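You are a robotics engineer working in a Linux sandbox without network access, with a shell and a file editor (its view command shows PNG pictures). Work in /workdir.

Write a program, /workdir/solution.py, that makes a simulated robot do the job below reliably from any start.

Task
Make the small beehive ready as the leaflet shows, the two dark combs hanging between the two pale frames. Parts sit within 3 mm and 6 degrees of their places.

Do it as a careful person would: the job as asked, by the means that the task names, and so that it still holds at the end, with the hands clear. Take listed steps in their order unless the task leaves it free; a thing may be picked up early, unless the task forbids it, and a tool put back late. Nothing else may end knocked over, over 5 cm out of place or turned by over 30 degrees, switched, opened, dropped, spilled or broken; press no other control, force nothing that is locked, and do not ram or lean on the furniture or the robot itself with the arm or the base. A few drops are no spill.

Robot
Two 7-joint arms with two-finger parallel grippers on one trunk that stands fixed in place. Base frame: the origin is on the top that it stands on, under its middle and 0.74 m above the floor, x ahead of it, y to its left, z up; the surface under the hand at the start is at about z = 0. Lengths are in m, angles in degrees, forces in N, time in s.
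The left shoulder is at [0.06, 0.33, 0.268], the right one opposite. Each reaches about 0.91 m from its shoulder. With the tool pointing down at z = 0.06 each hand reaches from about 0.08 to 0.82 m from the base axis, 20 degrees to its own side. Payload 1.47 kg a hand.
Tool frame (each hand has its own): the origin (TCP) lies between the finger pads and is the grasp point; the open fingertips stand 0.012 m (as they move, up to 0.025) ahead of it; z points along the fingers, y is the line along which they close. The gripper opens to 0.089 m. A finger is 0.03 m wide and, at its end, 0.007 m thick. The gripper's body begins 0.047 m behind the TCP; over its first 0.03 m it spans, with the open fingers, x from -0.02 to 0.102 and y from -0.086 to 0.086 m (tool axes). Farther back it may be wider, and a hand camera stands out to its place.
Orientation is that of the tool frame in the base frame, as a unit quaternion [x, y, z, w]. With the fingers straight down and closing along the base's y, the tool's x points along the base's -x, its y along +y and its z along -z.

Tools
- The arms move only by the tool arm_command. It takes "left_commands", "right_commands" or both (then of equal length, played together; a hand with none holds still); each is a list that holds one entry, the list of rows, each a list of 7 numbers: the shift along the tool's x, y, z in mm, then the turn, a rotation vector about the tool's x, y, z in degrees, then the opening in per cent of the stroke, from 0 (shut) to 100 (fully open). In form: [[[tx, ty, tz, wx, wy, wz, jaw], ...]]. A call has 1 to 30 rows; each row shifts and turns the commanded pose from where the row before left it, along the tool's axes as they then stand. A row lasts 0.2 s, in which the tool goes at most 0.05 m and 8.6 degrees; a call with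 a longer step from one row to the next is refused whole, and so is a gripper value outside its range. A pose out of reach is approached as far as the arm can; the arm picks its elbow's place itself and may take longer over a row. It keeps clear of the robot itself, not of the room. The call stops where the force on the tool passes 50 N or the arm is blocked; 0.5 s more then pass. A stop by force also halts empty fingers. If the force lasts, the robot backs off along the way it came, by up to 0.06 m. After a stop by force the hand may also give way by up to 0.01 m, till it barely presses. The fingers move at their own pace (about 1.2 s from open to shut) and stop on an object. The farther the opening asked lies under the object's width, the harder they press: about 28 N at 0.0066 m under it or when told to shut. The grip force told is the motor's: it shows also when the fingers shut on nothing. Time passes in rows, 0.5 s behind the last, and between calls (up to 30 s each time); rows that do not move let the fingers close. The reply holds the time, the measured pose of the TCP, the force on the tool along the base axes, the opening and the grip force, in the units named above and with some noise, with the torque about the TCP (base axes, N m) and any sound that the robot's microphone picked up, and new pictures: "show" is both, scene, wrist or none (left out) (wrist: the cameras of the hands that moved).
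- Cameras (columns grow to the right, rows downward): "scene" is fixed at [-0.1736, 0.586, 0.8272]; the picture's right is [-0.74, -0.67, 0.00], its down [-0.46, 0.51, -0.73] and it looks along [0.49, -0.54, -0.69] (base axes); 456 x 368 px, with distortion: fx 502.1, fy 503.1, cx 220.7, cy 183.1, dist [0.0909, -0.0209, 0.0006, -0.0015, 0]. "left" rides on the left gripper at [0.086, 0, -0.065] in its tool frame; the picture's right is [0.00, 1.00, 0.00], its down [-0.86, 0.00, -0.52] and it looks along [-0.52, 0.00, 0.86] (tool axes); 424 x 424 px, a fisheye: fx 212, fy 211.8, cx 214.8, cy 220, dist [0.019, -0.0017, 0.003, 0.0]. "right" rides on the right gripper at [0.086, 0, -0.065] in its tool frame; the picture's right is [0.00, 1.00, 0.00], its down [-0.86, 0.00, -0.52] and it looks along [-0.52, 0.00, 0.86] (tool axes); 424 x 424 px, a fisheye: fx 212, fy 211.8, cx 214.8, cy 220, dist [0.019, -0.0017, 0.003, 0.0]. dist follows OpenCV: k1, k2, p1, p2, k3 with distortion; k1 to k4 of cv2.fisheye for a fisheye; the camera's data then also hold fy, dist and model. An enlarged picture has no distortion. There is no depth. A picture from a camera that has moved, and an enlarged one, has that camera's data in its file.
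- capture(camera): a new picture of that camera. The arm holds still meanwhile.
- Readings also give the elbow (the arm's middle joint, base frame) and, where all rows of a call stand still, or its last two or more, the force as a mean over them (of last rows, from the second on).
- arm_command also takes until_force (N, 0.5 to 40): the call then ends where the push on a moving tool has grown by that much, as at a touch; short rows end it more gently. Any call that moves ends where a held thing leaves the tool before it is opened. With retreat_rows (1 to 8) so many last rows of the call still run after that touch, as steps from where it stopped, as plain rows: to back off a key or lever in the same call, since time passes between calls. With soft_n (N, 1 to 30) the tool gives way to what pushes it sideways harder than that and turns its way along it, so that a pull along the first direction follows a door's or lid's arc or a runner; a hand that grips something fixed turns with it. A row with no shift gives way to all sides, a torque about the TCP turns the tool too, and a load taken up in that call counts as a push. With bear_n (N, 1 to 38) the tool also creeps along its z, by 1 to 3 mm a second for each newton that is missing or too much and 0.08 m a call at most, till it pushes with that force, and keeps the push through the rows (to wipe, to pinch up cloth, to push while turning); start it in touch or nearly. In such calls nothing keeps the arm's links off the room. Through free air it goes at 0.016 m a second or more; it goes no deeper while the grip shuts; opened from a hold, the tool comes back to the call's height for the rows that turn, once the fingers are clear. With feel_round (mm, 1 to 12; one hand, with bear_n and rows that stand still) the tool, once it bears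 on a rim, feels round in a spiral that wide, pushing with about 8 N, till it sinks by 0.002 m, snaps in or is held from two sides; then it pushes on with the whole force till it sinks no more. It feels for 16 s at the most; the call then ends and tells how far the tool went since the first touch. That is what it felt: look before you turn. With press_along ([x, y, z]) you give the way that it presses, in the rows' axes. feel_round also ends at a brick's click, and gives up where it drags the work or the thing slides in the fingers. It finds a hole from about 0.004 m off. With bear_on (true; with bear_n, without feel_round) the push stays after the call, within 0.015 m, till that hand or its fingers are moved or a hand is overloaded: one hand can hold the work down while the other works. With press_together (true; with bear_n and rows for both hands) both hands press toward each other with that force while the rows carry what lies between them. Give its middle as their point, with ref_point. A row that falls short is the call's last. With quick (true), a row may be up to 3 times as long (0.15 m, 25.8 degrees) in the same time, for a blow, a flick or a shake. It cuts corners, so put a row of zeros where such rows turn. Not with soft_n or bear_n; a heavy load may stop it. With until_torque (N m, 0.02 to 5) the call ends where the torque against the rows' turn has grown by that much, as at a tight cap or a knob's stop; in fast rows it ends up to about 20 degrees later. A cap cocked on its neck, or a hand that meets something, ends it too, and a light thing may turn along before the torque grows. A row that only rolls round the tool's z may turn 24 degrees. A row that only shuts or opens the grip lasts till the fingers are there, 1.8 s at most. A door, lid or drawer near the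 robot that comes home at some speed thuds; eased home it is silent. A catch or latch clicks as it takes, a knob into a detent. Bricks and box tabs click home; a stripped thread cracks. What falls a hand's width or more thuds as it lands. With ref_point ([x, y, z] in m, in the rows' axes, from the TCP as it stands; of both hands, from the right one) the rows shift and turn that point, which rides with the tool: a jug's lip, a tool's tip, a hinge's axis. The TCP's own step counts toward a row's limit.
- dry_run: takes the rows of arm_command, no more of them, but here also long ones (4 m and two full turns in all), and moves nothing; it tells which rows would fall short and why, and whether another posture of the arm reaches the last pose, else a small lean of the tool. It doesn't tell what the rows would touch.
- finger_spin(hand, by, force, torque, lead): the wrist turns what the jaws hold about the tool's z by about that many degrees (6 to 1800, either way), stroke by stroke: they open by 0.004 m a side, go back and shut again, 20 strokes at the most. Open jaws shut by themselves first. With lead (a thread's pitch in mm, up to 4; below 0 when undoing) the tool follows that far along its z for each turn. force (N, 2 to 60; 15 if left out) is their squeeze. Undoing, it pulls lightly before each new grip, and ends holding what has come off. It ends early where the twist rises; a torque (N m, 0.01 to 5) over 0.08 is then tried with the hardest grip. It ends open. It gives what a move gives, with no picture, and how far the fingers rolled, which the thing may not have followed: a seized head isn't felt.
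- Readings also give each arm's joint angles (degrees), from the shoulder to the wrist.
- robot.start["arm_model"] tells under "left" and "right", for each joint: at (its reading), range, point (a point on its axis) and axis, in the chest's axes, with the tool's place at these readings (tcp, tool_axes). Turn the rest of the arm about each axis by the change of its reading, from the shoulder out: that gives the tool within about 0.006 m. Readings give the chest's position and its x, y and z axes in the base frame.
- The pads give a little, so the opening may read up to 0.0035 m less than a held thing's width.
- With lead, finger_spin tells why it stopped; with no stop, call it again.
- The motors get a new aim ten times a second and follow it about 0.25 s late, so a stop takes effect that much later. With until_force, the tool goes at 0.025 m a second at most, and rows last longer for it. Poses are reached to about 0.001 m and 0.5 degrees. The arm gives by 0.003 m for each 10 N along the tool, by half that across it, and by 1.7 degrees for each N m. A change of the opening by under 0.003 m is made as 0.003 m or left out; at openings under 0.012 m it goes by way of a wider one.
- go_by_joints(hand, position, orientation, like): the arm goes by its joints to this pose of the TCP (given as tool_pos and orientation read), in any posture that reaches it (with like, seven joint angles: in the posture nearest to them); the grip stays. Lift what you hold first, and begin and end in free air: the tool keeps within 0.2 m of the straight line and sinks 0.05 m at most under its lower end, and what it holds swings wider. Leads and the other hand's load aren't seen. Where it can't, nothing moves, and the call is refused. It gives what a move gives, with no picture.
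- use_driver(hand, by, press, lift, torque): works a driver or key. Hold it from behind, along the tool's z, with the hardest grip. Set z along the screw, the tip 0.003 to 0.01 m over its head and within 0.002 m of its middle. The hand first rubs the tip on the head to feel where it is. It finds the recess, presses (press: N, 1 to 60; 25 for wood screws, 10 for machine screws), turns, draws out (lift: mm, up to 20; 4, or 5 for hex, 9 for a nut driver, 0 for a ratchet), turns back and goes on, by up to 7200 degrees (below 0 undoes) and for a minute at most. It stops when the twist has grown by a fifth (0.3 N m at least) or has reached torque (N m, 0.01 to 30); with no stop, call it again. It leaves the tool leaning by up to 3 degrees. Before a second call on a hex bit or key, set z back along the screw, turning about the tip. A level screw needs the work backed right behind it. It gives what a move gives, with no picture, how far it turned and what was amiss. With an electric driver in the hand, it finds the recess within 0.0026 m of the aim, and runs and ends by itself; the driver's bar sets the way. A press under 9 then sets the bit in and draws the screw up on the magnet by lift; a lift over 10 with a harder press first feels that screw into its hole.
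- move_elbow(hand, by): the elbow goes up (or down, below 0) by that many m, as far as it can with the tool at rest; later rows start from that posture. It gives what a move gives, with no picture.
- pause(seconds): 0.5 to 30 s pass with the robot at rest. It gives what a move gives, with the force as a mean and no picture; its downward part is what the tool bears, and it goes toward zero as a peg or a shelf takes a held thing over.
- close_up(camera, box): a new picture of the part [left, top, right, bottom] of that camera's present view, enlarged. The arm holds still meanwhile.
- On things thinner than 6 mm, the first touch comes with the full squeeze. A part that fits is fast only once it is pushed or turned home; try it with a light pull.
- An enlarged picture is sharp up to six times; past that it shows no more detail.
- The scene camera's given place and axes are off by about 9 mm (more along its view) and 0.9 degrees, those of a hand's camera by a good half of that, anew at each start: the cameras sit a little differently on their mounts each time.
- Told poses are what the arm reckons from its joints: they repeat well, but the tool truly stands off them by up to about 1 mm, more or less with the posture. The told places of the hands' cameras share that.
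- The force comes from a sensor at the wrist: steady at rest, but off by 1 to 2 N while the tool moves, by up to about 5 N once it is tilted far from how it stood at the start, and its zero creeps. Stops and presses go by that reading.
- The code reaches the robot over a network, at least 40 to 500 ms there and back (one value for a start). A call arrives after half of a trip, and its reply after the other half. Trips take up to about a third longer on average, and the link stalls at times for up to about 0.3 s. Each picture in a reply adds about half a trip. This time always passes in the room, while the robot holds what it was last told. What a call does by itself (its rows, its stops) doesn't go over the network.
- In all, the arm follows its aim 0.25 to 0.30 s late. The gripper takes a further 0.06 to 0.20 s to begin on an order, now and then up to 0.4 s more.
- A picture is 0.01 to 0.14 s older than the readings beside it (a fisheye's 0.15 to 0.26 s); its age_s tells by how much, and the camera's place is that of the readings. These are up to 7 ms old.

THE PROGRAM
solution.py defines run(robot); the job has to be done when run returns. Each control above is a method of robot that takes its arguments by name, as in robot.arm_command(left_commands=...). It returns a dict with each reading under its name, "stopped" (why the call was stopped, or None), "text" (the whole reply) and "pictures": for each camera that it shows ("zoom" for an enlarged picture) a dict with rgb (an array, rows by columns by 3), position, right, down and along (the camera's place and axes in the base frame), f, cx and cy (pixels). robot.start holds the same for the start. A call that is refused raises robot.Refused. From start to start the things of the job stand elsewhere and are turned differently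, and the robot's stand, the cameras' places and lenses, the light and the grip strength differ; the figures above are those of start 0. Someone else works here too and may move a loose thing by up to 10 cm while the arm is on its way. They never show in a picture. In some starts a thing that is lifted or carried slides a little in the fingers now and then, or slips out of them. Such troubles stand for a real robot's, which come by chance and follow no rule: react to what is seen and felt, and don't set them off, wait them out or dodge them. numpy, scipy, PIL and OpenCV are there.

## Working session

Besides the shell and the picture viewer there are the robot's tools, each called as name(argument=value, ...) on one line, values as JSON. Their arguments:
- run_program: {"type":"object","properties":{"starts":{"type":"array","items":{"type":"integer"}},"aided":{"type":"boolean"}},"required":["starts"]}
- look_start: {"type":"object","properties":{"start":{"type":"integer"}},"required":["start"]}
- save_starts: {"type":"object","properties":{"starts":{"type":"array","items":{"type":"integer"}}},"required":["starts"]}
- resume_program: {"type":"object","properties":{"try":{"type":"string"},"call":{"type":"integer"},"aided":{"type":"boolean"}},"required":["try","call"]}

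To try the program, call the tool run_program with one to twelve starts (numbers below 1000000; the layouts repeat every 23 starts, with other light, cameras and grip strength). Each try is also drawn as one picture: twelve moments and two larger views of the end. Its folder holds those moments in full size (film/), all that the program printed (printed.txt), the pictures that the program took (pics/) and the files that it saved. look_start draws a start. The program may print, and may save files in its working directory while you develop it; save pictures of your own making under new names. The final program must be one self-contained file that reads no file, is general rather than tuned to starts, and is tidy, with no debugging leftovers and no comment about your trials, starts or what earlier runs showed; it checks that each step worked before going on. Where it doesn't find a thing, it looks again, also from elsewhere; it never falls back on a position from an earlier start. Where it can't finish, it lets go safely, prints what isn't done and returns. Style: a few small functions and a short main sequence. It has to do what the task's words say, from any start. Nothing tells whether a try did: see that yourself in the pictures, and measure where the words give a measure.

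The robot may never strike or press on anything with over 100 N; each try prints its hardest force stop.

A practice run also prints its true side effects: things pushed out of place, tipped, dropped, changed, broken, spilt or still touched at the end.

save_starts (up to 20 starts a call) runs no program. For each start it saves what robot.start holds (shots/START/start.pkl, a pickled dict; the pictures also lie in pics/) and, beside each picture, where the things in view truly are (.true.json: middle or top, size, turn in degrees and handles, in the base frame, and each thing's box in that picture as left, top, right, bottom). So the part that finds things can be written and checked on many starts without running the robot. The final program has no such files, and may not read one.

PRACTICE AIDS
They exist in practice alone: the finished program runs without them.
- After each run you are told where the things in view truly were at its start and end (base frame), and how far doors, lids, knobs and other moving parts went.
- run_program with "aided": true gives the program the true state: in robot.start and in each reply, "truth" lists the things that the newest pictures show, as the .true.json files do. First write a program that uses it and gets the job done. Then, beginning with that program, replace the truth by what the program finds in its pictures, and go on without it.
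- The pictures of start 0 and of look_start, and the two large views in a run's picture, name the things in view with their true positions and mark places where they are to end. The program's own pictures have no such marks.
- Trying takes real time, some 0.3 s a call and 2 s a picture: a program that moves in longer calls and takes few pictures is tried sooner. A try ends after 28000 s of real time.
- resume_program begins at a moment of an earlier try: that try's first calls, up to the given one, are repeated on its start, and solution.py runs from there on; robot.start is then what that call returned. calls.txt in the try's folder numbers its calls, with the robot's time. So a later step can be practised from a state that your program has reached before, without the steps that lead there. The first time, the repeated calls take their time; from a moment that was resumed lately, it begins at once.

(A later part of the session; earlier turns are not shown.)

run_program(starts=[135,136,137,138,139,140,141,142,143,144,152,155], aided=true)

```text
start 135: the program ran to its end; ended at 1388 s after 757 calls; force stops 0; side effects: none; picture: runs/036_start135/film.png
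truly, at the start (base frame, m): hive box middle [0.22, -0.161, 0.06], turned -171.0 degrees; foundation frame middle [0.303, 0.045, 0.062], turned -83.0 degrees; comb frame middle [0.294, 0.124, 0.062], turned -83.0 degrees; comb frame middle [0.308, 0.005, 0.062], turned -83.0 degrees; foundation frame middle [0.298, 0.085, 0.062], turned -83.0 degrees; queen excluder middle [0.288, 0.172, 0.061], turned -83.0 degrees; entrance slide middle [0.229, 0.199, 0.008], turned -62.0 degrees; feeder trough middle [0.47, -0.007, 0.049], turned -32.0 degrees; cork float middle [0.425, 0.126, 0.045], turned -76.0 degrees; cork float middle [0.157, 0.04, 0.045], turned 88.0 degrees; crown board middle [0.286, -0.408, 0.012], turned -86.0 degrees; queen cage middle [0.384, -0.701, 0.027], turned 141.0 degrees; feed bung middle [0.097, -0.522, 0.01], turned 66.0 degrees; hive roof middle [0.51, -0.51, 0.029], turned -97.0 degrees; leaflet middle [0.668, -0.105, 0.133], turned -87.0 degrees; cage holder middle [0.282, -0.645, 0.025], turned -90.0 degrees
truly, at the end (base frame, m): hive box middle [0.22, -0.161, 0.06], turned -171.0 degrees; foundation frame middle [0.306, -0.163, 0.066], turned 8.0 degrees; comb frame middle [0.272, -0.169, 0.066], turned 9.0 degrees; comb frame middle [0.235, -0.175, 0.066], turned 9.0 degrees; foundation frame middle [0.2, -0.179, 0.066], turned 9.0 degrees; queen excluder middle [0.175, -0.182, 0.061], turned 8.0 degrees; entrance slide middle [0.25, -0.092, 0.042], turned -171.0 degrees; feeder trough middle [0.143, -0.189, 0.061], turned -171.0 degrees; cork float middle [0.138, -0.164, 0.061], turned 100.0 degrees; cork float middle [0.147, -0.212, 0.061], turned -170.0 degrees; crown board middle [0.221, -0.175, 0.124], turned -171.0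 degrees; feed bung middle [0.142, -0.186, 0.123], turned -128.0 degrees; hive roof middle [0.223, -0.176, 0.135], turned 9.0 degrees; cage holder middle [0.282, -0.645, 0.025], turned -90.0 degrees
float: it does not sit right
entrance slide: the grip missed
entrance slide: lost on purpose

start 136: the program ran to its end; ended at 1298 s after 731 calls; force stops 0; side effects: none; picture: runs/036_start136/film.png
truly, at the start (base frame, m): hive box middle [0.343, 0.213, 0.06], turned 161.0 degrees; foundation frame middle [0.367, 0.464, 0.062], turned -86.0 degrees; comb frame middle [0.361, 0.543, 0.062], turned -86.0 degrees; comb frame middle [0.369, 0.424, 0.062], turned -86.0 degrees; foundation frame middle [0.364, 0.504, 0.062], turned -86.0 degrees; queen excluder middle [0.358, 0.591, 0.061], turned -86.0 degrees; entrance slide middle [0.511, 0.545, 0.005], turned 154.0 degrees; feeder trough middle [0.586, 0.61, 0.049], turned -94.0 degrees; cork float middle [0.252, 0.443, 0.045], turned 13.0 degrees; cork float middle [0.158, 0.529, 0.045], turned -177.0 degrees; crown board middle [0.208, -0.071, 0.012], turned 171.0 degrees; queen cage middle [0.391, -0.307, 0.027], turned 13.0 degrees; feed bung middle [0.196, -0.322, 0.01], turned 150.0 degrees; hive roof middle [0.476, -0.09, 0.029], turned -84.0 degrees; frame holder middle [0.363, 0.524, 0.051], turned -86.0 degrees; leaflet middle [0.682, 0.302, 0.133], turned -84.0 degrees
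truly, at the end (base frame, m): hive box middle [0.343, 0.213, 0.06], turned 161.0 degrees; hive roof middle [0.338, 0.199, 0.135], turned -18.0 degrees; cherry jar middle [0.265, -0.94, 0.041], turned -10.0 degrees; boiler thermometer middle [0.39, -0.98, 0.102], turned -90.0 degrees; cherry jar middle [0.265, -1.03, 0.041], turned -50.0 degrees
feeder trough: it slid in the fingers
entrance slide: laid flat on purpose
entrance slide: the right arm has no free way

start 137: the program ran to its end; ended at 1513 s after 718 calls; force stops 0; side effects: none; picture: runs/036_start137/film.png
truly, at the start (base frame, m): hive box middle [0.311, 0.199, 0.06], turned -88.0 degrees; foundation frame middle [0.228, 0.454, 0.062], turned -117.0 degrees; comb frame middle [0.265, 0.526, 0.062], turned -117.0 degrees; comb frame middle [0.21, 0.419, 0.062], turned -117.0 degrees; foundation frame middle [0.247, 0.49, 0.062], turned -117.0 degrees; queen excluder middle [0.287, 0.568, 0.061], turned -117.0 degrees; entrance slide middle [0.185, 0.267, 0.005], turned 90.0 degrees; feeder trough middle [0.458, 0.456, 0.049], turned -97.0 degrees; cork float middle [0.489, 0.239, 0.045], turned -170.0 degrees; cork float middle [0.448, 0.568, 0.045], turned 162.0 degrees; crown board middle [0.192, -0.053, 0.012], turned -173.0 degrees; queen cage middle [0.374, -0.17, 0.027], turned 141.0 degrees; feed bung middle [0.286, -0.172, 0.01], turned 52.0 degrees; hive roof middle [0.508, -0.114, 0.029], turned 87.0 degrees; frame holder middle [0.256, 0.508, 0.051], turned -117.0 degrees; leaflet middle [0.688, 0.274, 0.133], turned -95.0 degrees
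truly, at the end (base frame, m): hive box middle [0.313, 0.197, 0.06], turned -88.0 degrees; entrance slide middle [0.248, 0.235, 0.042], turned -88.0 degrees; hive roof middle [0.327, 0.198, 0.135], turned -88.0 degrees; cherry jar middle [0.265, -0.94, 0.041], turned -10.0 degrees; boiler thermometer middle [0.39, -0.98, 0.102], turned -90.0 degrees; cherry jar middle [0.265, -1.03, 0.041], turned -50.0 degrees
queen excluder: lost on purpose
queen excluder: it met something

start 138: the program ran to its end; ended at 1487 s after 749 calls; force stops 0; side effects: none; picture: runs/036_start138/film.png
truly, at the start (base frame, m): hive box middle [0.341, -0.004, 0.06], turned -13.0 degrees; foundation frame middle [0.259, 0.253, 0.062], turned -96.0 degrees; comb frame middle [0.268, 0.332, 0.062], turned -96.0 degrees; comb frame middle [0.255, 0.213, 0.062], turned -96.0 degrees; foundation frame middle [0.263, 0.293, 0.062], turned -96.0 degrees; queen excluder middle [0.273, 0.38, 0.061], turned -96.0 degrees; entrance slide middle [0.29, 0.474, 0.005], turned -15.0 degrees; feeder trough middle [0.617, 0.343, 0.049], turned 99.0 degrees; cork float middle [0.119, 0.028, 0.045], turned -89.0 degrees; cork float middle [0.479, 0.329, 0.045], turned -179.0 degrees; crown board middle [0.269, -0.279, 0.012], turned -87.0 degrees; queen cage middle [0.177, -0.502, 0.027], turned -133.0 degrees; feed bung middle [0.381, -0.572, 0.01], turned 16.0 degrees; hive roof middle [0.508, -0.269, 0.029], turned 176.0 degrees; leaflet middle [0.637, 0.069, 0.133], turned -81.0 degrees; frame holder middle [0.265, 0.313, 0.051], turned -96.0 degrees
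truly, at the end (base frame, m): hive box middle [0.341, -0.004, 0.06], turned -13.0 degrees; foundation frame middle [0.367, 0.006, 0.066], turned 167.0 degrees; comb frame middle [0.333, 0.013, 0.066], turned -13.0 degrees; comb frame middle [0.297, 0.021, 0.066], turned -13.0 degrees; foundation frame middle [0.262, 0.029, 0.066], turned 167.0 degrees; entrance slide middle [0.288, -0.057, 0.042], turned -14.0 degrees; feeder trough middle [0.424, -0.009, 0.061], turned 167.0 degrees; cork float middle [0.419, -0.033, 0.061], turned -14.0 degrees; crown board middle [0.344, 0.01, 0.124], turned -14.0 degrees; queen cage middle [0.314, 0.017, 0.106], turned -148.0 degrees; hive roof middle [0.344, 0.011, 0.135], turned -13.0 degrees
entrance slide: laid flat on purpose
entrance slide: it is not where it was

start 139: the program ran to its end; ended at 1012 s after 381 calls; force stops 0; side effects: none; picture: runs/036_start139/film.png
truly, at the start (base frame, m): hive box middle [0.224, 0.133, 0.06], turned -180.0 degrees; foundation frame middle [0.279, 0.318, 0.062], turned -67.0 degrees; comb frame middle [0.247, 0.392, 0.062], turned -67.0 degrees; comb frame middle [0.294, 0.282, 0.062], turned -67.0 degrees; foundation frame middle [0.263, 0.355, 0.062], turned -67.0 degrees; queen excluder middle [0.228, 0.436, 0.061], turned -67.0 degrees; entrance slide middle [0.221, 0.644, 0.005], turned 157.0 degrees; feeder trough middle [0.458, 0.398, 0.049], turned 156.0 degrees; cork float middle [0.424, 0.564, 0.045], turned 80.0 degrees; cork float middle [0.466, 0.243, 0.045], turned 46.0 degrees; crown board middle [0.219, -0.115, 0.012], turned -7.0 degrees; queen cage middle [0.164, -0.283, 0.027], turned -125.0 degrees; feed bung middle [0.344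, -0.356, 0.01], turned -38.0 degrees; hive roof middle [0.49, -0.089, 0.029], turned -88.0 degrees; honey crock middle [0.68, -0.25, 0.05], turned -90.0 degrees; cage holder middle [0.282, -0.245, 0.025], turned -90.0 degrees
truly, at the end (base frame, m): hive box middle [0.224, 0.133, 0.06], turned -180.0 degrees; foundation frame middle [0.279, 0.318, 0.062], turned -67.0 degrees; comb frame middle [0.247, 0.392, 0.062], turned -67.0 degrees; comb frame middle [0.294, 0.282, 0.062], turned -67.0 degrees; foundation frame middle [0.263, 0.355, 0.062], turned -67.0 degrees; queen excluder middle [0.478, -0.376, 0.003], turned 7.0 degrees; entrance slide middle [0.221, 0.644, 0.005], turned 157.0 degrees; feeder trough middle [0.458, 0.398, 0.049], turned 156.0 degrees; cork float middle [0.424, 0.564, 0.045], turned 80.0 degrees; cork float middle [0.466, 0.243, 0.045], turned 46.0 degrees; crown board middle [0.219, -0.115, 0.012], turned -7.0 degrees; queen cage middle [0.164, -0.283, 0.027], turned -125.0 degrees; feed bung middle [0.344, -0.356, 0.01], turned -38.0 degrees; hive roof middle [0.542, -0.019, 0.029], turned -87.0 degrees; cherry jar middle [0.265, -0.94, 0.041], turned -10.0 degrees; boiler thermometer middle [0.39, -0.98, 0.102], turned -90.0 degrees
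queen excluder: dropped on purpose
queen excluder: no arm can reach it
queen excluder: no arm can take it
queen excluder: no arm can take it
Stopped: no arm can take it. Not done: queen excluder, feeder trough, float, float, pale frame, comb, comb, pale frame, entrance slide, crown board, feed bung, queen cage, roof

start 140: the program ran to its end; ended at 1521 s after 730 calls; force stops 0; side effects: none; picture: runs/036_start140/film.png
truly, at the start (base frame, m): hive box middle [0.322, -0.231, 0.06], turned 165.0 degrees; foundation frame middle [0.216, 0.007, 0.062], turned -93.0 degrees; comb frame middle [0.22, 0.087, 0.062], turned -93.0 degrees; comb frame middle [0.214, -0.033, 0.062], turned -93.0 degrees; foundation frame middle [0.218, 0.047, 0.062], turned -93.0 degrees; queen excluder middle [0.222, 0.135, 0.061], turned -93.0 degrees; entrance slide middle [0.441, 0.139, 0.005], turned 64.0 degrees; feeder trough middle [0.421, 0.021, 0.049], turned -159.0 degrees; cork float middle [0.524, 0.146, 0.045], turned -60.0 degrees; cork float middle [0.3, 0.274, 0.045], turned 153.0 degrees; crown board middle [0.12, -0.53, 0.012], turned -19.0 degrees; queen cage middle [0.291, -0.841, 0.027], turned -139.0 degrees; feed bung middle [0.08, -0.672, 0.01], turned -72.0 degrees; hive roof middle [0.432, -0.654, 0.029], turned -112.0 degrees; leaflet middle [0.596, -0.22, 0.133], turned -94.0 degrees; cage holder middle [0.232, -0.695, 0.025], turned -90.0 degrees
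truly, at the end (base frame, m): hive box middle [0.314, -0.246, 0.06], turned 167.0 degrees; foundation frame middle [0.393, -0.281, 0.066], turned -13.0 degrees; comb frame middle [0.359, -0.271, 0.066], turned 167.0 degrees; comb frame middle [0.322, -0.263, 0.066], turned -13.0 degrees; foundation frame middle [0.287, -0.256, 0.066], turned -13.0 degrees; queen excluder middle [0.264, -0.25, 0.061], turned 167.0 degrees; entrance slide middle [0.367, -0.193, 0.042], turned 167.0 degrees; feeder trough middle [0.232, -0.243, 0.061], turned -13.0 degrees; cork float middle [0.226, -0.268, 0.061], turned 167.0 degrees; cork float middle [0.238, -0.217, 0.061], turned -103.0 degrees; crown board middle [0.311, -0.261, 0.124], turned 167.0 degrees; hive roof middle [0.31, -0.26, 0.135], turned -13.0 degrees; cage holder middle [0.232, -0.695, 0.025], turned -90.0 degrees
queen excluder: it slipped out of the fingers
queen excluder: it is not where it was
comb: lost on purpose

start 141: the program ran to its end; ended at 969 s after 598 calls; force stops 0; side effects: none; picture: runs/036_start141/film.png
truly, at the start (base frame, m): hive box middle [0.331, -0.246, 0.06], turned -15.0 degrees; foundation frame middle [0.229, -0.024, 0.062], turned -72.0 degrees; comb frame middle [0.204, 0.052, 0.062], turned -72.0 degrees; comb frame middle [0.241, -0.062, 0.062], turned -72.0 degrees; foundation frame middle [0.216, 0.014, 0.062], turned -72.0 degrees; queen excluder middle [0.19, 0.098, 0.061], turned -72.0 degrees; entrance slide middle [0.45, 0.036, 0.005], turned 93.0 degrees; feeder trough middle [0.403, 0.304, 0.049], turned -73.0 degrees; cork float middle [0.402, -0.063, 0.045], turned -23.0 degrees; cork float middle [0.393, 0.109, 0.045],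 turned -54.0 degrees; crown board middle [0.183, -0.473, 0.012], turned -176.0 degrees; queen cage middle [0.201, -0.591, 0.027], turned -139.0 degrees; feed bung middle [0.274, -0.743, 0.01], turned 105.0 degrees; hive roof middle [0.512, -0.576, 0.029], turned -97.0 degrees; frame holder middle [0.21, 0.033, 0.051], turned -72.0 degrees; cage holder middle [0.282, -0.645, 0.025], turned -90.0 degrees
truly, at the end (base frame, m): hive box middle [0.331, -0.246, 0.06], turned -15.0 degrees; foundation frame middle [0.253, -0.21, 0.066], turned 165.0 degrees; comb frame middle [0.287, -0.22, 0.066], turned -15.0 degrees; comb frame middle [0.323, -0.229, 0.066], turned -15.0 degrees; foundation frame middle [0.357, -0.238, 0.066], turned -15.0 degrees; queen excluder middle [0.381, -0.245, 0.061], turned -15.0 degrees; entrance slide middle [0.277, -0.298, 0.042], turned -15.0 degrees; feeder trough middle [0.412, -0.254, 0.061], turned 165.0 degrees; cork float middle [0.405, -0.278, 0.061], turned -106.0 degrees; cork float middle [0.418, -0.23, 0.061], turned -105.0 degrees; crown board middle [0.335, -0.233, 0.124], turned -15.0 degrees; queen cage middle [0.306, -0.225, 0.106], turned -63.0 degrees; feed bung middle [0.414, -0.255, 0.123], turned 180.0 degrees; hive roof middle [0.335, -0.232, 0.135], turned -15.0 degrees; cage holder middle [0.282, -0.645, 0.025], turned -90.0 degrees
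entrance slide: dropped on purpose

start 142: the program ran to its end; ended at 1081 s after 636 calls; force stops 0; side effects: none; picture: runs/036_start142/film.png
truly, at the start (base frame, m): hive box middle [0.276, 0.152, 0.06], turned -94.0 degrees; foundation frame middle [0.234, 0.372, 0.062], turned -102.0 degrees; comb frame middle [0.251, 0.451, 0.062], turned -102.0 degrees; comb frame middle [0.226, 0.333, 0.062], turned -102.0 degrees; foundation frame middle [0.243, 0.411, 0.062], turned -102.0 degrees; queen excluder middle [0.26, 0.498, 0.061], turned -102.0 degrees; entrance slide middle [0.368, 0.374, 0.005], turned -62.0 degrees; feeder trough middle [0.327, 0.651, 0.049], turned -79.0 degrees; cork float middle [0.455, 0.128, 0.045], turned 20.0 degrees; cork float middle [0.511, 0.504, 0.045], turned 10.0 degrees; crown board middle [0.146, -0.117, 0.012], turned -82.0 degrees; queen cage middle [0.435, -0.328, 0.027], turned -106.0 degrees; feed bung middle [0.31, -0.421, 0.01], turned 58.0 degrees; hive roof middle [0.396, -0.155, 0.029], turned -87.0 degrees; frame holder middle [0.247, 0.431, 0.051], turned -102.0 degrees; leaflet middle [0.641, 0.219, 0.133], turned -83.0 degrees
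truly, at the end (base frame, m): hive box middle [0.276, 0.152, 0.06], turned -94.0 degrees; entrance slide middle [0.215, 0.196, 0.042], turned -94.0 degrees; hive roof middle [0.291, 0.151, 0.135], turned 86.0 degrees; cherry jar middle [0.215, -0.99, 0.041], turned -10.0 degrees; boiler thermometer middle [0.34, -1.03, 0.102], turned -90.0 degrees
queen cage: it slipped out of the fingers
queen cage: lost on purpose

start 143: the program ran to its end; ended at 1349 s after 801 calls; force stops 0; side effects: none; picture: runs/036_start143/film.png
truly, at the start (base frame, m): hive box middle [0.349, -0.192, 0.06], turned 91.0 degrees; foundation frame middle [0.294, 0.038, 0.062], turned -86.0 degrees; comb frame middle [0.288, 0.118, 0.062], turned -86.0 degrees; comb frame middle [0.297, -0.001, 0.062], turned -86.0 degrees; foundation frame middle [0.291, 0.078, 0.062], turned -86.0 degrees; queen excluder middle [0.284, 0.166, 0.061], turned -86.0 degrees; entrance slide middle [0.489, 0.157, 0.005], turned -71.0 degrees; feeder trough middle [0.415, 0.001, 0.049], turned -9.0 degrees; cork float middle [0.104, -0.042, 0.045], turned 49.0 degrees; cork float middle [0.382, 0.313, 0.045], turned -97.0 degrees; crown board middle [0.273, -0.48, 0.012], turned -88.0 degrees; queen cage middle [0.32, -0.682, 0.035], turned 169.0 degrees; feed bung middle [0.151, -0.472, 0.01], turned 8.0 degrees; hive roof middle [0.448, -0.58, 0.029], turned -88.0 degrees; frame holder middle [0.289, 0.098, 0.051], turned -86.0 degrees; leaflet middle [0.615, -0.161, 0.133], turned -78.0 degrees
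truly, at the end (base frame, m): hive box middle [0.345, -0.194, 0.06], turned 90.0 degrees; foundation frame middle [0.33, -0.278, 0.066], turned -90.0 degrees; comb frame middle [0.331, -0.244, 0.066], turned 90.0 degrees; comb frame middle [0.33, -0.206, 0.066], turned 90.0 degrees; foundation frame middle [0.331, -0.171, 0.066], turned 89.0 degrees; queen excluder middle [0.331, -0.147, 0.061], turned 89.0 degrees; entrance slide middle [0.409, -0.235, 0.042], turned 90.0 degrees; feeder trough middle [0.332, -0.113, 0.061], turned 90.0 degrees; cork float middle [0.306, -0.112, 0.061], turned 0.0 degrees; cork float middle [0.358, -0.113, 0.061], turned 89.0 degrees; crown board middle [0.33, -0.195, 0.124], turned 90.0 degrees; queen cage middle [0.328, -0.227, 0.106], turned 106.0 degrees; feed bung middle [0.331, -0.114, 0.123], turned 165.0 degrees; hive roof middle [0.33, -0.194, 0.135], turned -90.0 degrees; cage holder middle [0.268, -0.673, 0.025], turned -82.0 degrees
feeder trough: dropped on purpose
float: it slipped out of the fingers
float: it slipped out of the fingers

start 144: the program ran to its end; ended at 658 s after 244 calls; force stops 0; side effects: none; picture: runs/036_start144/film.png
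truly, at the start (base frame, m): hive box middle [0.217, 0.088, 0.06], turned -103.0 degrees; foundation frame middle [0.291, 0.305, 0.062], turned -92.0 degrees; comb frame middle [0.294, 0.385, 0.062], turned -92.0 degrees; comb frame middle [0.29, 0.265, 0.062], turned -92.0 degrees; foundation frame middle [0.293, 0.345, 0.062], turned -92.0 degrees; queen excluder middle [0.295, 0.433, 0.061], turned -92.0 degrees; entrance slide middle [0.183, 0.403, 0.005], turned 57.0 degrees; feeder trough middle [0.209, 0.593, 0.049], turned 175.0 degrees; cork float middle [0.419, 0.119, 0.045], turned -28.0 degrees; cork float middle [0.35, 0.534, 0.045], turned -101.0 degrees; crown board middle [0.291, -0.19, 0.012], turned -91.0 degrees; queen cage middle [0.266, -0.419, 0.027], turned -60.0 degrees; feed bung middle [0.113, -0.133, 0.01], turned 141.0 degrees; hive roof middle [0.453, -0.215, 0.029], turned 90.0 degrees; leaflet middle [0.665, 0.116, 0.133], turned -91.0 degrees; frame holder middle [0.293, 0.365, 0.051], turned -92.0 degrees
truly, at the end (base frame, m): hive box middle [0.217, 0.088, 0.06], turned -103.0 degrees; foundation frame middle [0.291, 0.305, 0.062], turned -92.0 degrees; comb frame middle [0.294, 0.385, 0.062], turned -92.0 degrees; comb frame middle [0.289, 0.259, 0.062], turned -87.0 degrees; foundation frame middle [0.292, 0.345, 0.062], turned -92.0 degrees; queen excluder middle [0.283, 0.321, 0.109], turned -66.0 degrees; entrance slide middle [0.183, 0.403, 0.005], turned 57.0 degrees; feeder trough middle [0.209, 0.593, 0.049], turned 175.0 degrees; cork float middle [0.419, 0.119, 0.045], turned -28.0 degrees; cork float middle [0.35, 0.534, 0.045], turned -101.0 degrees; crown board middle [0.291, -0.19, 0.012], turned -91.0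 degrees; queen cage middle [0.266, -0.419, 0.027], turned -60.0 degrees; feed bung middle [0.113, -0.133, 0.01], turned 141.0 degrees; hive roof middle [0.453, -0.215, 0.029], turned 90.0 degrees; cherry jar middle [0.265, -1.04, 0.041], turned -10.0 degrees
queen excluder: dropped on purpose
queen excluder: no arm can reach it
queen excluder: no arm can reach it
queen excluder: no arm can reach it
Stopped: no arm can reach it. Not done: queen excluder, feeder trough, float, float, pale frame, comb, comb, pale frame, entrance slide, crown board, feed bung, queen cage, roof

start 152: the program ran to its end; ended at 977 s after 542 calls; force stops 0; side effects: none; picture: runs/036_start152/film.png
truly, at the start (base frame, m): hive box middle [0.298, 0.058, 0.06], turned -176.0 degrees; foundation frame middle [0.263, 0.336, 0.062], turned -114.0 degrees; comb frame middle [0.296, 0.409, 0.062], turned -114.0 degrees; comb frame middle [0.247, 0.299, 0.062], turned -114.0 degrees; foundation frame middle [0.28, 0.372, 0.062], turned -114.0 degrees; queen excluder middle [0.316, 0.452, 0.061], turned -114.0 degrees; entrance slide middle [0.474, 0.471, 0.005], turned -54.0 degrees; feeder trough middle [0.47, 0.314, 0.049], turned 129.0 degrees; cork float middle [0.492, 0.412, 0.045], turned 9.0 degrees; cork float middle [0.328, 0.618, 0.045], turned 97.0 degrees; crown board middle [0.17, -0.15, 0.012], turned -4.0 degrees; queen cage middle [0.479, -0.398, 0.027], turned 30.0 degrees; feed bung middle [0.292, -0.257, 0.018], turned -17.0 degrees; hive roof middle [0.498, -0.194, 0.029], turned -89.0 degrees; frame holder middle [0.288, 0.39, 0.051], turned -114.0 degrees; leaflet middle [0.655, 0.192, 0.133], turned -93.0 degrees
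truly, at the end (base frame, m): hive box middle [0.298, 0.058, 0.06], turned -176.0 degrees; foundation frame middle [0.384, 0.049, 0.066], turned -177.0 degrees; comb frame middle [0.312, 0.043, 0.066], turned -177.0 degrees; comb frame middle [0.348, 0.047, 0.066], turned -176.0 degrees; foundation frame middle [0.276, 0.042, 0.066], turned -177.0 degrees; queen excluder middle [0.252, 0.041, 0.061], turned -177.0 degrees; entrance slide middle [0.335, 0.124, 0.042], turned -176.0 degrees; feeder trough middle [0.218, 0.039, 0.061], turned -176.0 degrees; cork float middle [0.219, 0.013, 0.061], turned 4.0 degrees; cork float middle [0.216, 0.063, 0.061], turned 94.0 degrees; crown board middle [0.3, 0.043, 0.124], turned -176.0 degrees; queen cage middle [0.33, 0.044, 0.106], turned 62.0 degrees; feed bung middle [0.218, 0.037, 0.123], turned 134.0 degrees; hive roof middle [0.3, 0.044, 0.135], turned 4.0 degrees; cherry jar middle [0.265, -1.04, 0.041], turned -10.0 degrees

start 155: the program ran to its end; ended at 938 s after 552 calls; force stops 0; side effects: none; picture: runs/036_start155/film.png
truly, at the start (base frame, m): hive box middle [0.226, -0.253, 0.06], turned -90.0 degrees; foundation frame middle [0.171, -0.035, 0.062], turned -74.0 degrees; comb frame middle [0.149, 0.042, 0.062], turned -74.0 degrees; comb frame middle [0.182, -0.073, 0.062], turned -74.0 degrees; foundation frame middle [0.16, 0.003, 0.062], turned -74.0 degrees; queen excluder middle [0.135, 0.088, 0.061], turned -74.0 degrees; entrance slide middle [0.137, 0.183, 0.005], turned -138.0 degrees; feeder trough middle [0.445, -0.258, 0.049], turned 126.0 degrees; cork float middle [0.41, -0.085, 0.045], turned -148.0 degrees; cork float middle [0.319, 0.093,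 0.045], turned 50.0 degrees; crown board middle [0.173, -0.48, 0.012], turned -172.0 degrees; queen cage middle [0.155, -0.616, 0.027], turned -17.0 degrees; feed bung middle [0.264, -0.767, 0.01], turned -128.0 degrees; hive roof middle [0.42, -0.596, 0.029], turned 84.0 degrees; frame holder middle [0.154, 0.023, 0.051], turned -74.0 degrees; cage holder middle [0.232, -0.695, 0.025], turned -90.0 degrees
truly, at the end (base frame, m): hive box middle [0.226, -0.253, 0.06], turned -90.0 degrees; foundation frame middle [0.24, -0.168, 0.066], turned -90.0 degrees; comb frame middle [0.241, -0.205, 0.066], turned -90.0 degrees; comb frame middle [0.242, -0.24, 0.066], turned 90.0 degrees; foundation frame middle [0.24, -0.275, 0.066], turned -90.0 degrees; queen excluder middle [0.24, -0.3, 0.061], turned -90.0 degrees; entrance slide middle [0.162, -0.212, 0.042], turned -90.0 degrees; feeder trough middle [0.241, -0.334, 0.061], turned 90.0 degrees; cork float middle [0.268, -0.334, 0.061], turned -90.0 degrees; cork float middle [0.217, -0.335, 0.061], turned 90.0 degrees; crown board middle [0.241, -0.253, 0.124], turned -90.0 degrees; queen cage middle [0.241, -0.222, 0.106], turned 100.0 degrees; feed bung middle [0.241, -0.335, 0.123], turned 51.0 degrees; hive roof middle [0.241, -0.252, 0.135], turned -90.0 degrees; cage holder middle [0.232, -0.695, 0.025], turned -90.0 degrees
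```

```bash
cd /workdir/dev; ./py ev.py 036 | cut -c1-230
```

```text
--- 135 end 1388
  103 DROP plan ('lose', 8)
  275 float SLIP float by [ 1.6 -0.8 -1.4] tilt 1 dyaw 0 z 200
  355 float TROUBLE it does not sit right
  411 float hunt fit#228 float [55, 50, 53, 54, 51] near [ 147. -215. 19.] score 1.94 (array([ 285., -208., 106.]), 'tilt 97') true ([0.147, -0.215, 0.061], 0)
  458 float hunt in place True
  458 float hunt fit#237 float [56, 57, 58] near [ 147. -215. 63.] score 3.36 (array([ 147., -215., 61.]), 'tilt 0') true ([0.147, -0.215, 0.061], 0)
  487 float hunt in place False
  487 float hunt fit#242 float [59, 60, 61] near [ 285. -208. 106.] score 1.37 (array([ 224., -190., 68.]), 'tilt 35') true ([0.147, -0.215, 0.061], 0)
  521 float hunt in place True
  521 float hunt fit#251 float [62, 63, 64] near [ 147. -215. 62.] score 3.36 (array([ 148., -215., 61.]), 'tilt 1') true ([0.147, -0.215, 0.061], 0)
  792 slide -- hand_over entrance slide right pinch(w50 c34) left grasp(w14 c10)
  792 slide -- pick right entrance slide pinch(w50 c34)
  833 slide  r ar 1 [ 230.6 203.4 42.1 28.1 0.8 -179.6] gap 4.0 F [-0.2 -0.4 0. ] STOP row 1 (right hand): the held thing left the tool
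  833 slide TROUBLE the grip missed
  847 MOVED entrance slide [  6. -10.   0.] 9 since 827
  855 MOVED frame holder [ 11. -18.   0.] 1 since 827
  891 slide  fit#494 entrance slide [106, 111, 104, 105, 110] near [229. 198. 2.] score 4.72 (array([237., 189., 8.]), 'tilt 89') true ([0.235, 0.189, 0.008], 87)
  935 slide hunt in place False
  935 slide hunt fit#499 entrance slide [112, 113, 114] near [236. 190. 7.] score 4.52 (array([236., 189., 8.]), 'tilt 88') true ([0.235, 0.189, 0.008], 87)
  935 slide -- hand_over entrance slide right pinch(w50 c33) left grasp(w14 c10)
  935 slide -- pick right entrance slide pinch(w50 c33)
 1055 slide TROUBLE lost on purpose
 1107 slide fit#572 entrance slide [132, 127, 131, 126, 130] near [251. -93. 13.] score 2.77 (array([251., -81., 44.]), 'tilt 28') true ([0.25, -0.092, 0.042], 1)
 1153 slide hunt in place True
 1153 slide hunt fit#581 entrance slide [133, 134, 135] near [251. -81. 44.] score 4.10 (array([251., -92., 42.]), 'tilt 1') true ([0.25, -0.092, 0.042], 1)
 1329 cage  r ar 2 [ 251.2 -170.1 144.8 9.2 -0.1 -179.7] gap 23.5 F [-0.1 -0.4 0.7] STOP row 2 (right hand): it sank and bears again, or is held from two sides
--- 136 end 1297
  100 DROP plan ('flat', 8)
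  150 excluder SLIP queen excluder by [0.6 0.8 4.2] tilt 0 dyaw 0 z 212
  201 trough SLIP feeder trough by [-0.4 -0.5 4.1] tilt 1 dyaw -0 z 211
  211 trough SLIP feeder trough by [0.4 0.7 6.6] tilt 0 dyaw -0 z 160
  212 trough TROUBLE it slid in the fingers
  560 slide -- relay entrance slide
  627 MOVED entrance slide [-201. -485.    0.] -180 since 592
  636 slide hunt in place False
  636 slide hunt fit#407 entrance slide [80, 81, 82] near [310. 60. 5.] score 5.26 (array([310., 60., 4.]), 'tilt 70') true ([0.31, 0.06, 0.005], 71)
  636 slide -- hand_over entrance slide right pinch(w50 c56) left grasp(w14 c0)
  636 slide -- pick right entrance slide pinch(w50 c56)
  749 slide TROUBLE laid flat on purpose
  798 slide hunt fit#460 entrance slide [92, 97, 91, 96, 90] near [309. 63. 10.] score 4.84 (array([310., 86., 8.]), 'tilt 90') true ([0.31, 0.086, 0.009], 90)
  844 slide hunt in place False
  844 slide hunt fit#465 entrance slide [98, 99, 100] near [310. 84. 1.] score 5.57 (array([310., 86., 10.]), 'tilt 90') true ([0.31, 0.086, 0.009], 90)
  844 slide -- hand_over entrance slide left pinch(w14 c57) right side(w50 c0)
  844 slide -- pick left entrance slide pinch(w14 c57)
  904 slide TROUBLE the right arm has no free way
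  908 slide -- put_aside left
  930 slide -- hand_over entrance slide left pinch(w14 c50) right side(w50 c0)
  930 slide -- pick left entrance slide pinch(w14 c50)
  976 slide SLIP entrance slide by [-1.9 0.1 1.3] tilt 178 dyaw 0 z 291
 1002 slide -- hand_over entrance slide right side(w50 c0) left grasp(w14 c0)
--- 137 end 1513
  122 DROP plan ('lose', 0)
  200 excluder TROUBLE lost on purpose
  264 excluder hunt fit#109 queen excluder [27, 26, 32, 25, 31] near [328. 152. 19.] score 3.68 (array([333., 155., 66.]), 'tilt 91') true ([0.329, 0.152, 0.061], 0)
  310 excluder hunt in place True
  310 excluder hunt fit#118 queen excluder [33, 34, 35] near [333. 155. 66.] score 4.09 (array([328., 167., 63.]), 'tilt 18') true ([0.329, 0.152, 0.061], 0)
  354 excluder SLIP queen excluder by [ 0.1 -5.6 0.4] tilt 11 dyaw -0 z 210
  370 excluder TROUBLE it met something
  912 slide -- push entrance slide
  983 MOVED entrance slide [-43. -36.   0.] -83 since 912
  994 slide hunt in place False
  994 slide hunt fit#505 entrance slide [104, 105, 106] near [184. 160. 4.] score 6.03 (array([142., 231., 4.]), 'tilt 70') true ([0.142, 0.231, 0.005], 71)
  994 slide -- relay entrance slide
 1077 MOVED entrance slide [ 348. -142.    0.] -180 since 1035
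 1087 slide hunt in place False
 1087 slide hunt fit#519 entrance slide [109, 110, 111] near [490. 90. 5.] score 5.94 (array([490., 89., 4.]), 'tilt 71') true ([0.49, 0.089, 0.005], 71)
 1087 slide -- hand_over entrance slide right side(w50 c0) left grasp(w14 c10)
--- 138 end 1487
  113 DROP plan ('flat', 8)
  244 trough SLIP feeder trough by [-2.1 -0.7 1.1] tilt 0 dyaw 1 z 203
  305 float SLIP float by [ 0.6 2.3 -0.1] tilt 1 dyaw -0 z 212
  674 slide -- hand_over entrance slide left side(w50 c0) right grasp(w14 c0)
  769 slide TROUBLE laid flat on purpose
  831 slide hunt fit#412 entrance slide [82, 83, 87, 81, 88] near [460. 121. 9.] score 5.91 (array([460., 143., 9.]), 'tilt 93') true ([0.461, 0.142, 0.009], 90)
  878 slide hunt in place False
  878 slide hunt fit#417 entrance slide [89, 90, 91] near [462. 121. 31.] score 6.03 (array([460., 143., 9.]), 'tilt 92') true ([0.461, 0.142, 0.009], 90)
  878 slide -- hand_over entrance slide right pinch(w20 c31) left side(w50 c0)
  878 slide -- pick right entrance slide pinch(w20 c31)
  927 slide TROUBLE it is not where it was
  927 MOVED entrance slide [-35.  82.   0.] 0 since 923
  989 slide unt fit#451 entrance slide [96, 102, 97, 98, 103] near [461. 142. 3.] score 6.16 (array([425., 225., 9.]), 'tilt 92') true ([0.426, 0.224, 0.009], 90)
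 1036 slide hunt in place False
 1036 slide hunt fit#456 entrance slide [104, 105, 106] near [427. 224. 2.] score 5.85 (array([425., 225., 9.]), 'tilt 91') true ([0.426, 0.224, 0.009], 90)
 1036 slide -- hand_over entrance slide right pinch(w14 c38) left side(w50 c0)
 1036 slide -- pick right entrance slide pinch(w14 c38)
 1136 slide -- hand_over entrance slide left side(w50 c0) right grasp(w14 c10)
 1392 cage SLIP queen cage by [-2.2 -0.8 -0.5] tilt 1 dyaw -8 z 182
--- 139 end 1012
   97 DROP plan ('drop', 0)
  141 excluder DROP queen excluder [228. 431. 204.] [ -0. -25. -0.]
  144 excluder TROUBLE dropped on purpose
  192 excluder hunt fit#85 queen excluder [24, 22, 20, 21, 23] near [227. 356. 61.] score 1.16 (array([-21., 592., 40.]), 'tilt 92') true ([0.228, 0.416, 0.061], 4)
  235 excluder hunt in place False
  235 excluder hunt fit#90 queen excluder [30, 31, 32] near [227. 356. 90.] score 4.24 (array([232., 403., 62.]), 'tilt 11') true ([0.228, 0.416, 0.061], 4)
  235 excluder -- relay queen excluder
  235 excluder -- push queen excluder
  235 excluder TROUBLE no arm can reach it
  318 excluder unt fit#135 queen excluder [33, 34, 35, 37, 42] near [232. 403. 19.] score 2.82 (array([164., 118., 104.]), 'tilt 89') true ([0.228, 0.416, 0.061], 4)
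  360 excluder hunt in place False
  360 excluder hunt fit#140 queen excluder [43, 44, 45] near [232. 403. 62.] score 4.25 (array([227., 415., 61.]), 'tilt 4') true ([0.228, 0.416, 0.061], 4)
  360 excluder -- relay queen excluder
  360 excluder -- pick left queen excluder pinch(w5 c80)
  455 excluder hunt in place False
  455 excluder hunt fit#154 queen excluder [48, 49, 50] near [ 460. -330. 49.] score 4.46 (array([ 507., -311., 4.]), 'tilt 91') true ([0.506, -0.312, 0.003], 90)
  455 excluder -- push queen excluder
  508 MOVED queen excluder [-33. -34.   0.] -173 since 455
  508 MOVED hive roof [52. 70.  0.] 1 since 455
  516 excluder hunt in place False
  516 excluder hunt fit#159 queen excluder [51, 52, 53] near [ 475. -365. 4.] score 4.83 (array([ 472., -346., 1.]), 'tilt 90') true ([0.473, -0.346, 0.003], 90)
  516 excluder -- push queen excluder
  568 MOVED queen excluder [  9. -60.   0.] 76 since 516
  576 excluder hunt in place False
  576 excluder hunt fit#164 queen excluder [54, 55, 56] near [ 473. -409. 1.] score 4.83 (array([ 482., -406., 2.]), 'tilt 89') true ([0.482, -0.406, 0.003], 90)
  576 excluder -- push queen excluder
  627 MOVED queen excluder [-2. 12.  0.] -2 since 576
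  635 excluder hunt in place False
  635 excluder hunt fit#169 queen excluder [57, 58, 59] near [ 482. -386. 1.] score 4.90 (array([ 479., -394., 1.]), 'tilt 89') true ([0.48, -0.394, 0.003], 90)
  635 excluder TROUBLE no arm can take it
  701 excluder t fit#214 queen excluder [67, 66, 65, 68, 69] near [ 479. -394. 0.] score 4.20 (array([ 481., -393., 2.]), 'tilt 90') true ([0.48, -0.394, 0.003], 90)
  745 excluder hunt in place False
  745 excluder hunt fit#219 queen excluder [70, 71, 72] near [ 479. -394. 1.] score 4.84 (array([ 479., -394., 2.]), 'tilt 90') true ([0.48, -0.394, 0.003], 90)
  745 excluder -- push queen excluder
  797 MOVED queen excluder [-1. 16.  0.] -79 since 745
  806 excluder hunt in place False
  806 excluder hunt fit#224 queen excluder [73, 74, 75] near [ 486. -367. 4.] score 4.84 (array([ 479., -378., 1.]), 'tilt 89') true ([0.479, -0.378, 0.003], 90)
  806 excluder -- push queen excluder
  858 MOVED queen excluder [0. 3. 0.] -2 since 806
  866 excluder hunt in place False
  866 excluder hunt fit#229 queen excluder [76, 77, 78] near [ 481. -370. 3.] score 4.84 (array([ 479., -375., 1.]), 'tilt 88') true ([0.479, -0.375, 0.003], 90)
  866 excluder -- push queen excluder
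  919 MOVED queen excluder [ 4. 50.  0.] -10 since 866
  927 excluder hunt in place False
  927 excluder hunt fit#234 queen excluder [79, 80, 81] near [ 495. -315. 1.] score 4.53 (array([ 483., -325., 1.]), 'tilt 89') true ([0.483, -0.325, 0.003], 90)
  927 excluder -- push queen excluder
  982 MOVED queen excluder [ -5. -51.   0.] -6 since 927
  990 excluder hunt in place False
  990 excluder hunt fit#239 queen excluder [82, 83, 84] near [ 467. -385. 1.] score 4.74 (array([ 479., -376., 2.]), 'tilt 89') true ([0.478, -0.376, 0.003], 90)
  990 excluder TROUBLE no arm can take it
--- 140 end 1521
  117 DROP plan ('lose', 5)
  194 excluder SLIP queen excluder by [ 0. 0.2 47.2] tilt 0 dyaw -0 z 61
  194 excluder  l ar 15 5 [ 271.3 -233.9 156.8 -104.5 0.3 180. ] gap 0.0 F [ 0.5 -0.4 0.4] STOP row 7 (left hand): the held thing left the tool
  194 excluder TROUBLE it slipped out of the fingers
  255 excluder  fit#109 queen excluder [32, 30, 31, 27, 26] near [ 271. -233. 32.] score 3.69 (array([ 273., -227., 61.]), 'tilt 1') true ([0.271, -0.233, 0.061], 0)
  303 excluder hunt in place True
  303 excluder hunt fit#118 queen excluder [33, 34, 35] near [ 273. -227. 61.] score 3.83 (array([ 264., -213., 62.]), 'tilt 13') true ([0.271, -0.233, 0.061], 0)
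  339 excluder TROUBLE it is not where it was
  403 excluder fit#164 queen excluder [46, 44, 41, 40, 45] near [ 261. -213. 18.] score 3.63 (array([ 227., -300., 67.]), 'tilt 89') true ([0.271, -0.233, 0.061], 0)
  450 excluder hunt in place True
  450 excluder hunt fit#173 queen excluder [47, 48, 49] near [ 261. -213. 60.] score 3.72 (array([ 262., -229., 62.]), 'tilt 11') true ([0.271, -0.233, 0.061], 0)
  485 excluder hunt in place False
  485 excluder hunt fit#178 queen excluder [50, 51, 52] near [ 227. -300. 67.] score 3.91 (array([ 282., -237., 62.]), 'tilt 14') true ([0.271, -0.233, 0.061], 0)
  537 excluder SLIP queen excluder by [ 0.4 3. -0. ] tilt 7 dyaw 0 z 203
  541 MOVED hive box [ -8. -15.   0.] 2 since 526
  543 excluder SLIP queen excluder by [-0.2 2.2 0.6] tilt 0 dyaw -0 z 204
  615 trough SLIP feeder trough by [-1.6 -0.9 6.4] tilt 0 dyaw 0 z 209
  876 comb SLIP comb by [0.8 0.3 5.6] tilt 0 dyaw 0 z 206
  903 comb TROUBLE lost on purpose
  966 comb hunt fit#449 comb [100, 102, 101, 99, 96] near [ 322. -263. 20.] score 3.88 (array([ 322., -264., 67.]), 'tilt 1') true ([0.323, -0.263, 0.066], 0)
 1013 comb hunt in place True
 1013 comb hunt fit#458 comb [103, 104, 105] near [ 322. -264. 67.] score 4.04 (array([ 323., -262., 66.]), 'tilt 1') true ([0.323, -0.263, 0.066], 0)
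 1148 slide -- hand_over entrance slide right side(w50 c0) left grasp(w14 c0)
 1245 slide SLIP entrance slide by [1.9 0.5 2.8] tilt 1 dyaw 0 z 81
--- 141 end 969
   96 DROP plan ('drop', 8)
  536 slide -- hand_over entrance slide left side(w50 c0) right grasp(w14 c0)
  569 slide DROP entrance slide [451. 35. 87.] [ 0. 0. 12.]
  572 slide TROUBLE dropped on purpose
  580 MOVED entrance slide [-51.  -8.   0.] -5 since 559
  618 slide hunt fit#393 entrance slide [79, 84, 80, 85, 78] near [451. 36. 37.] score 6.29 (array([399., 27., 4.]), 'tilt 70') true ([0.399, 0.028, 0.005], 71)
  663 slide hunt in place False
  663 slide hunt fit#398 entrance slide [86, 87, 88] near [399. 27. 4.] score 6.21 (array([399., 27., 4.]), 'tilt 71') true ([0.399, 0.028, 0.005], 71)
  663 slide -- hand_over entrance slide left side(w50 c0) right grasp(w14 c10)
--- 142 end 1081
  103 DROP plan ('lose', 11)
  152 excluder SLIP queen excluder by [-0.9 1. 5.4] tilt 0 dyaw 0 z 211
  514 frame SLIP pale frame by [ 1.3 -0.3 4.9] tilt 0 dyaw 0 z 207
  540 slide -- hand_over entrance slide left pinch(w50 c40) right grasp(w14 c50)
  540 slide -- pick left entrance slide pinch(w50 c40)
  779 cage  r ar 7 [ 436.4 -326.7 88.4 -113.4 0.6 -179.9] gap 0.0 F [ 0. -0.6 -0.8] STOP row 7 (right hand): the held thing left the tool
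  779 cage TROUBLE it slipped out of the fingers
  792 MOVED queen cage [ 5. -1.  0.] 32 since 770
  835 cage  fit#519 queen cage [107, 108, 109, 106, 105] near [ 437. -327. 15.] score 4.63 (array([ 441., -327., 27.]), 'tilt 1') true ([0.44, -0.329, 0.027], 0)
  865 cage hunt in place False
  865 cage hunt fit#524 queen cage [110, 111, 112] near [ 441. -327. 26.] score 5.31 (array([ 440., -327., 26.]), 'tilt 1') true ([0.44, -0.329, 0.027], 0)
  924 cage TROUBLE lost on purpose
  978 cage t fit#570 queen cage [122, 120, 127, 121, 126] near [293. 183. 32.] score 3.50 (array([302., 174., 141.]), 'tilt 146') true ([0.294, 0.181, 0.106], 0)
 1015 cage hunt in place True
 1015 cage hunt fit#579 queen cage [128, 129, 130] near [302. 174. 141.] score 4.25 (array([295., 181., 107.]), 'tilt 1') true ([0.294, 0.181, 0.106], 0)
--- 143 end 1350
   96 DROP plan ('drop', 1)
  192 trough DROP feeder trough [384. -88. 203.] [ -8. -24. -0.]
  194 trough TROUBLE dropped on purpose
  243 trough nt fit#122 feeder trough [36, 35, 34, 31, 30] near [ 360. -159. 61.] score 4.25 (array([384., -88., 169.]), 'tilt 0') true ([0.384, -0.088, 0.169], 0)
  288 trough hunt in place False
  288 trough hunt fit#127 feeder trough [37, 38, 39] near [384. -88. 169.] score 3.75 (array([385., -87., 168.]), 'tilt 0') true ([0.384, -0.088, 0.169], 0)
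  327 trough hunt in place False
  327 trough hunt fit#132 feeder trough [40, 41, 42] near [ 360. -159. 90.] score 4.72 (array([386., -88., 169.]), 'tilt 0') true ([0.385, -0.088, 0.169], 0)
  418 float SLIP float by [ 0.9 -0.4 130.4] tilt 0 dyaw 15 z 45
  418 float  l ar 11 [ 102.8 -42. 225.5 -131.3 0.7 -179.9] gap 0.0 F [0.2 0.5 0. ] STOP row 10 (left hand): the held thing left the tool heard: thud
  418 float TROUBLE it slipped out of the fingers
  465 float hunt fit#219 float [61, 56, 55, 60, 59] near [103. -42. 53.] score 4.73 (array([104., -40., 44.]), 'tilt 1') true ([0.104, -0.041, 0.045], 0)
  505 float hunt in place False
  505 float hunt fit#224 float [62, 63, 64] near [106. -40. 48.] score 5.09 (array([105., -40., 46.]), 'tilt 0') true ([0.104, -0.041, 0.045], 0)
  594 float SLIP float by [-69.4 45.3 155.3] tilt 0 dyaw 7 z 61
  594 float  l go 0 [382.7 -72.5 264.7 -6.7 0.3 180. ] gap 0.0 F [-1.2 -1.1 -0.5] [ 50 8 2 101 0 71 45] STOP stopped (left hand): the held thing left the tool
  594 float TROUBLE it slipped out of the fingers
  641 float hunt fit#307 float [82, 83, 77, 78, 81] near [383. -73. 65.] score 5.23 (array([421., 49., 13.]), 'tilt 101') true ([0.308, -0.11, 0.061], 0)
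  683 float hunt in place False
  683 float hunt fit#312 float [84, 85, 86] near [421. 49. 13.] score 5.58 (array([421., 49., 13.]), 'tilt 100') true ([0.421, 0.049, 0.013], 100)
  683 float -- hand_over float right pinch(w10 c37) left grasp(w12 c0)
  683 float -- pick right float pinch(w10 c37)
  886 comb SLIP comb by [-0.3 -0.6 2.3] tilt 1 dyaw -0 z 85
 1041 slide -- hand_over entrance slide left side(w50 c0) right grasp(w14 c0)
 1296 MOVED hive box [-3. -2.  0.] 0 since 1273
--- 144 end 658
  108 DROP plan ('drop', 0)
  155 excluder DROP queen excluder [283. 377. 203.] [ -6. -24. -0.]
  158 excluder TROUBLE dropped on purpose
  210 excluder unt fit#85 queen excluder [24, 22, 23, 20, 21] near [266. 304. 61.] score 4.15 (array([283., 321., 107.]), 'tilt 90') true ([0.283, 0.321, 0.109], 90)
  255 excluder hunt in place False
  255 excluder hunt fit#90 queen excluder [30, 31, 32] near [283. 321. 107.] score 3.86 (array([283., 321., 108.]), 'tilt 90') true ([0.283, 0.321, 0.109], 90)
  255 excluder -- push queen excluder
  255 excluder TROUBLE no arm can reach it
  339 excluder nt fit#135 queen excluder [35, 33, 34, 37, 42] near [283. 321. 32.] score 3.97 (array([283., 320., 108.]), 'tilt 91') true ([0.283, 0.321, 0.109], 90)
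  385 excluder hunt in place False
  385 excluder hunt fit#140 queen excluder [43, 44, 45] near [283. 321. 108.] score 3.75 (array([283., 321., 108.]), 'tilt 89') true ([0.283, 0.321, 0.109], 90)
  420 excluder hunt in place False
  420 excluder hunt fit#145 queen excluder [46, 47, 48] near [283. 320. 108.] score 3.81 (array([283., 321., 108.]), 'tilt 89') true ([0.283, 0.321, 0.109], 90)
  420 excluder -- push queen excluder
  420 excluder TROUBLE no arm can reach it
  505 excluder nt fit#190 queen excluder [51, 53, 50, 49, 52] near [283. 321. 32.] score 4.19 (array([283., 320., 107.]), 'tilt 90') true ([0.283, 0.321, 0.109], 90)
  550 excluder hunt in place False
  550 excluder hunt fit#195 queen excluder [59, 60, 61] near [283. 321. 108.] score 3.73 (array([283., 321., 108.]), 'tilt 90') true ([0.283, 0.321, 0.109], 90)
  584 excluder hunt in place False
  584 excluder hunt fit#200 queen excluder [62, 63, 64] near [283. 320. 107.] score 3.76 (array([283., 321., 108.]), 'tilt 89') true ([0.283, 0.321, 0.109], 90)
  620 excluder hunt in place False
  620 excluder hunt fit#205 queen excluder [65, 66, 67] near [283. 321. 90.] score 3.79 (array([283., 321., 109.]), 'tilt 89') true ([0.283, 0.321, 0.109], 90)
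  620 excluder -- push queen excluder
  620 excluder TROUBLE no arm can reach it
--- 152 end 977
  117 DROP plan None
  605 slide -- hand_over entrance slide left side(w50 c0) right grasp(w14 c0)
--- 155 end 937
  111 DROP plan None
  579 slide -- hand_over entrance slide left side(w50 c0) right grasp(w14 c10)
  808 bung  r ar 2 [ 240.2 -335.7 145.4 0.2 -0.1 -178.6] gap 35.6 F [-0.2 0.7 1.2] STOP row 2 (right hand): it sank and bears again, or is held from two sides
```

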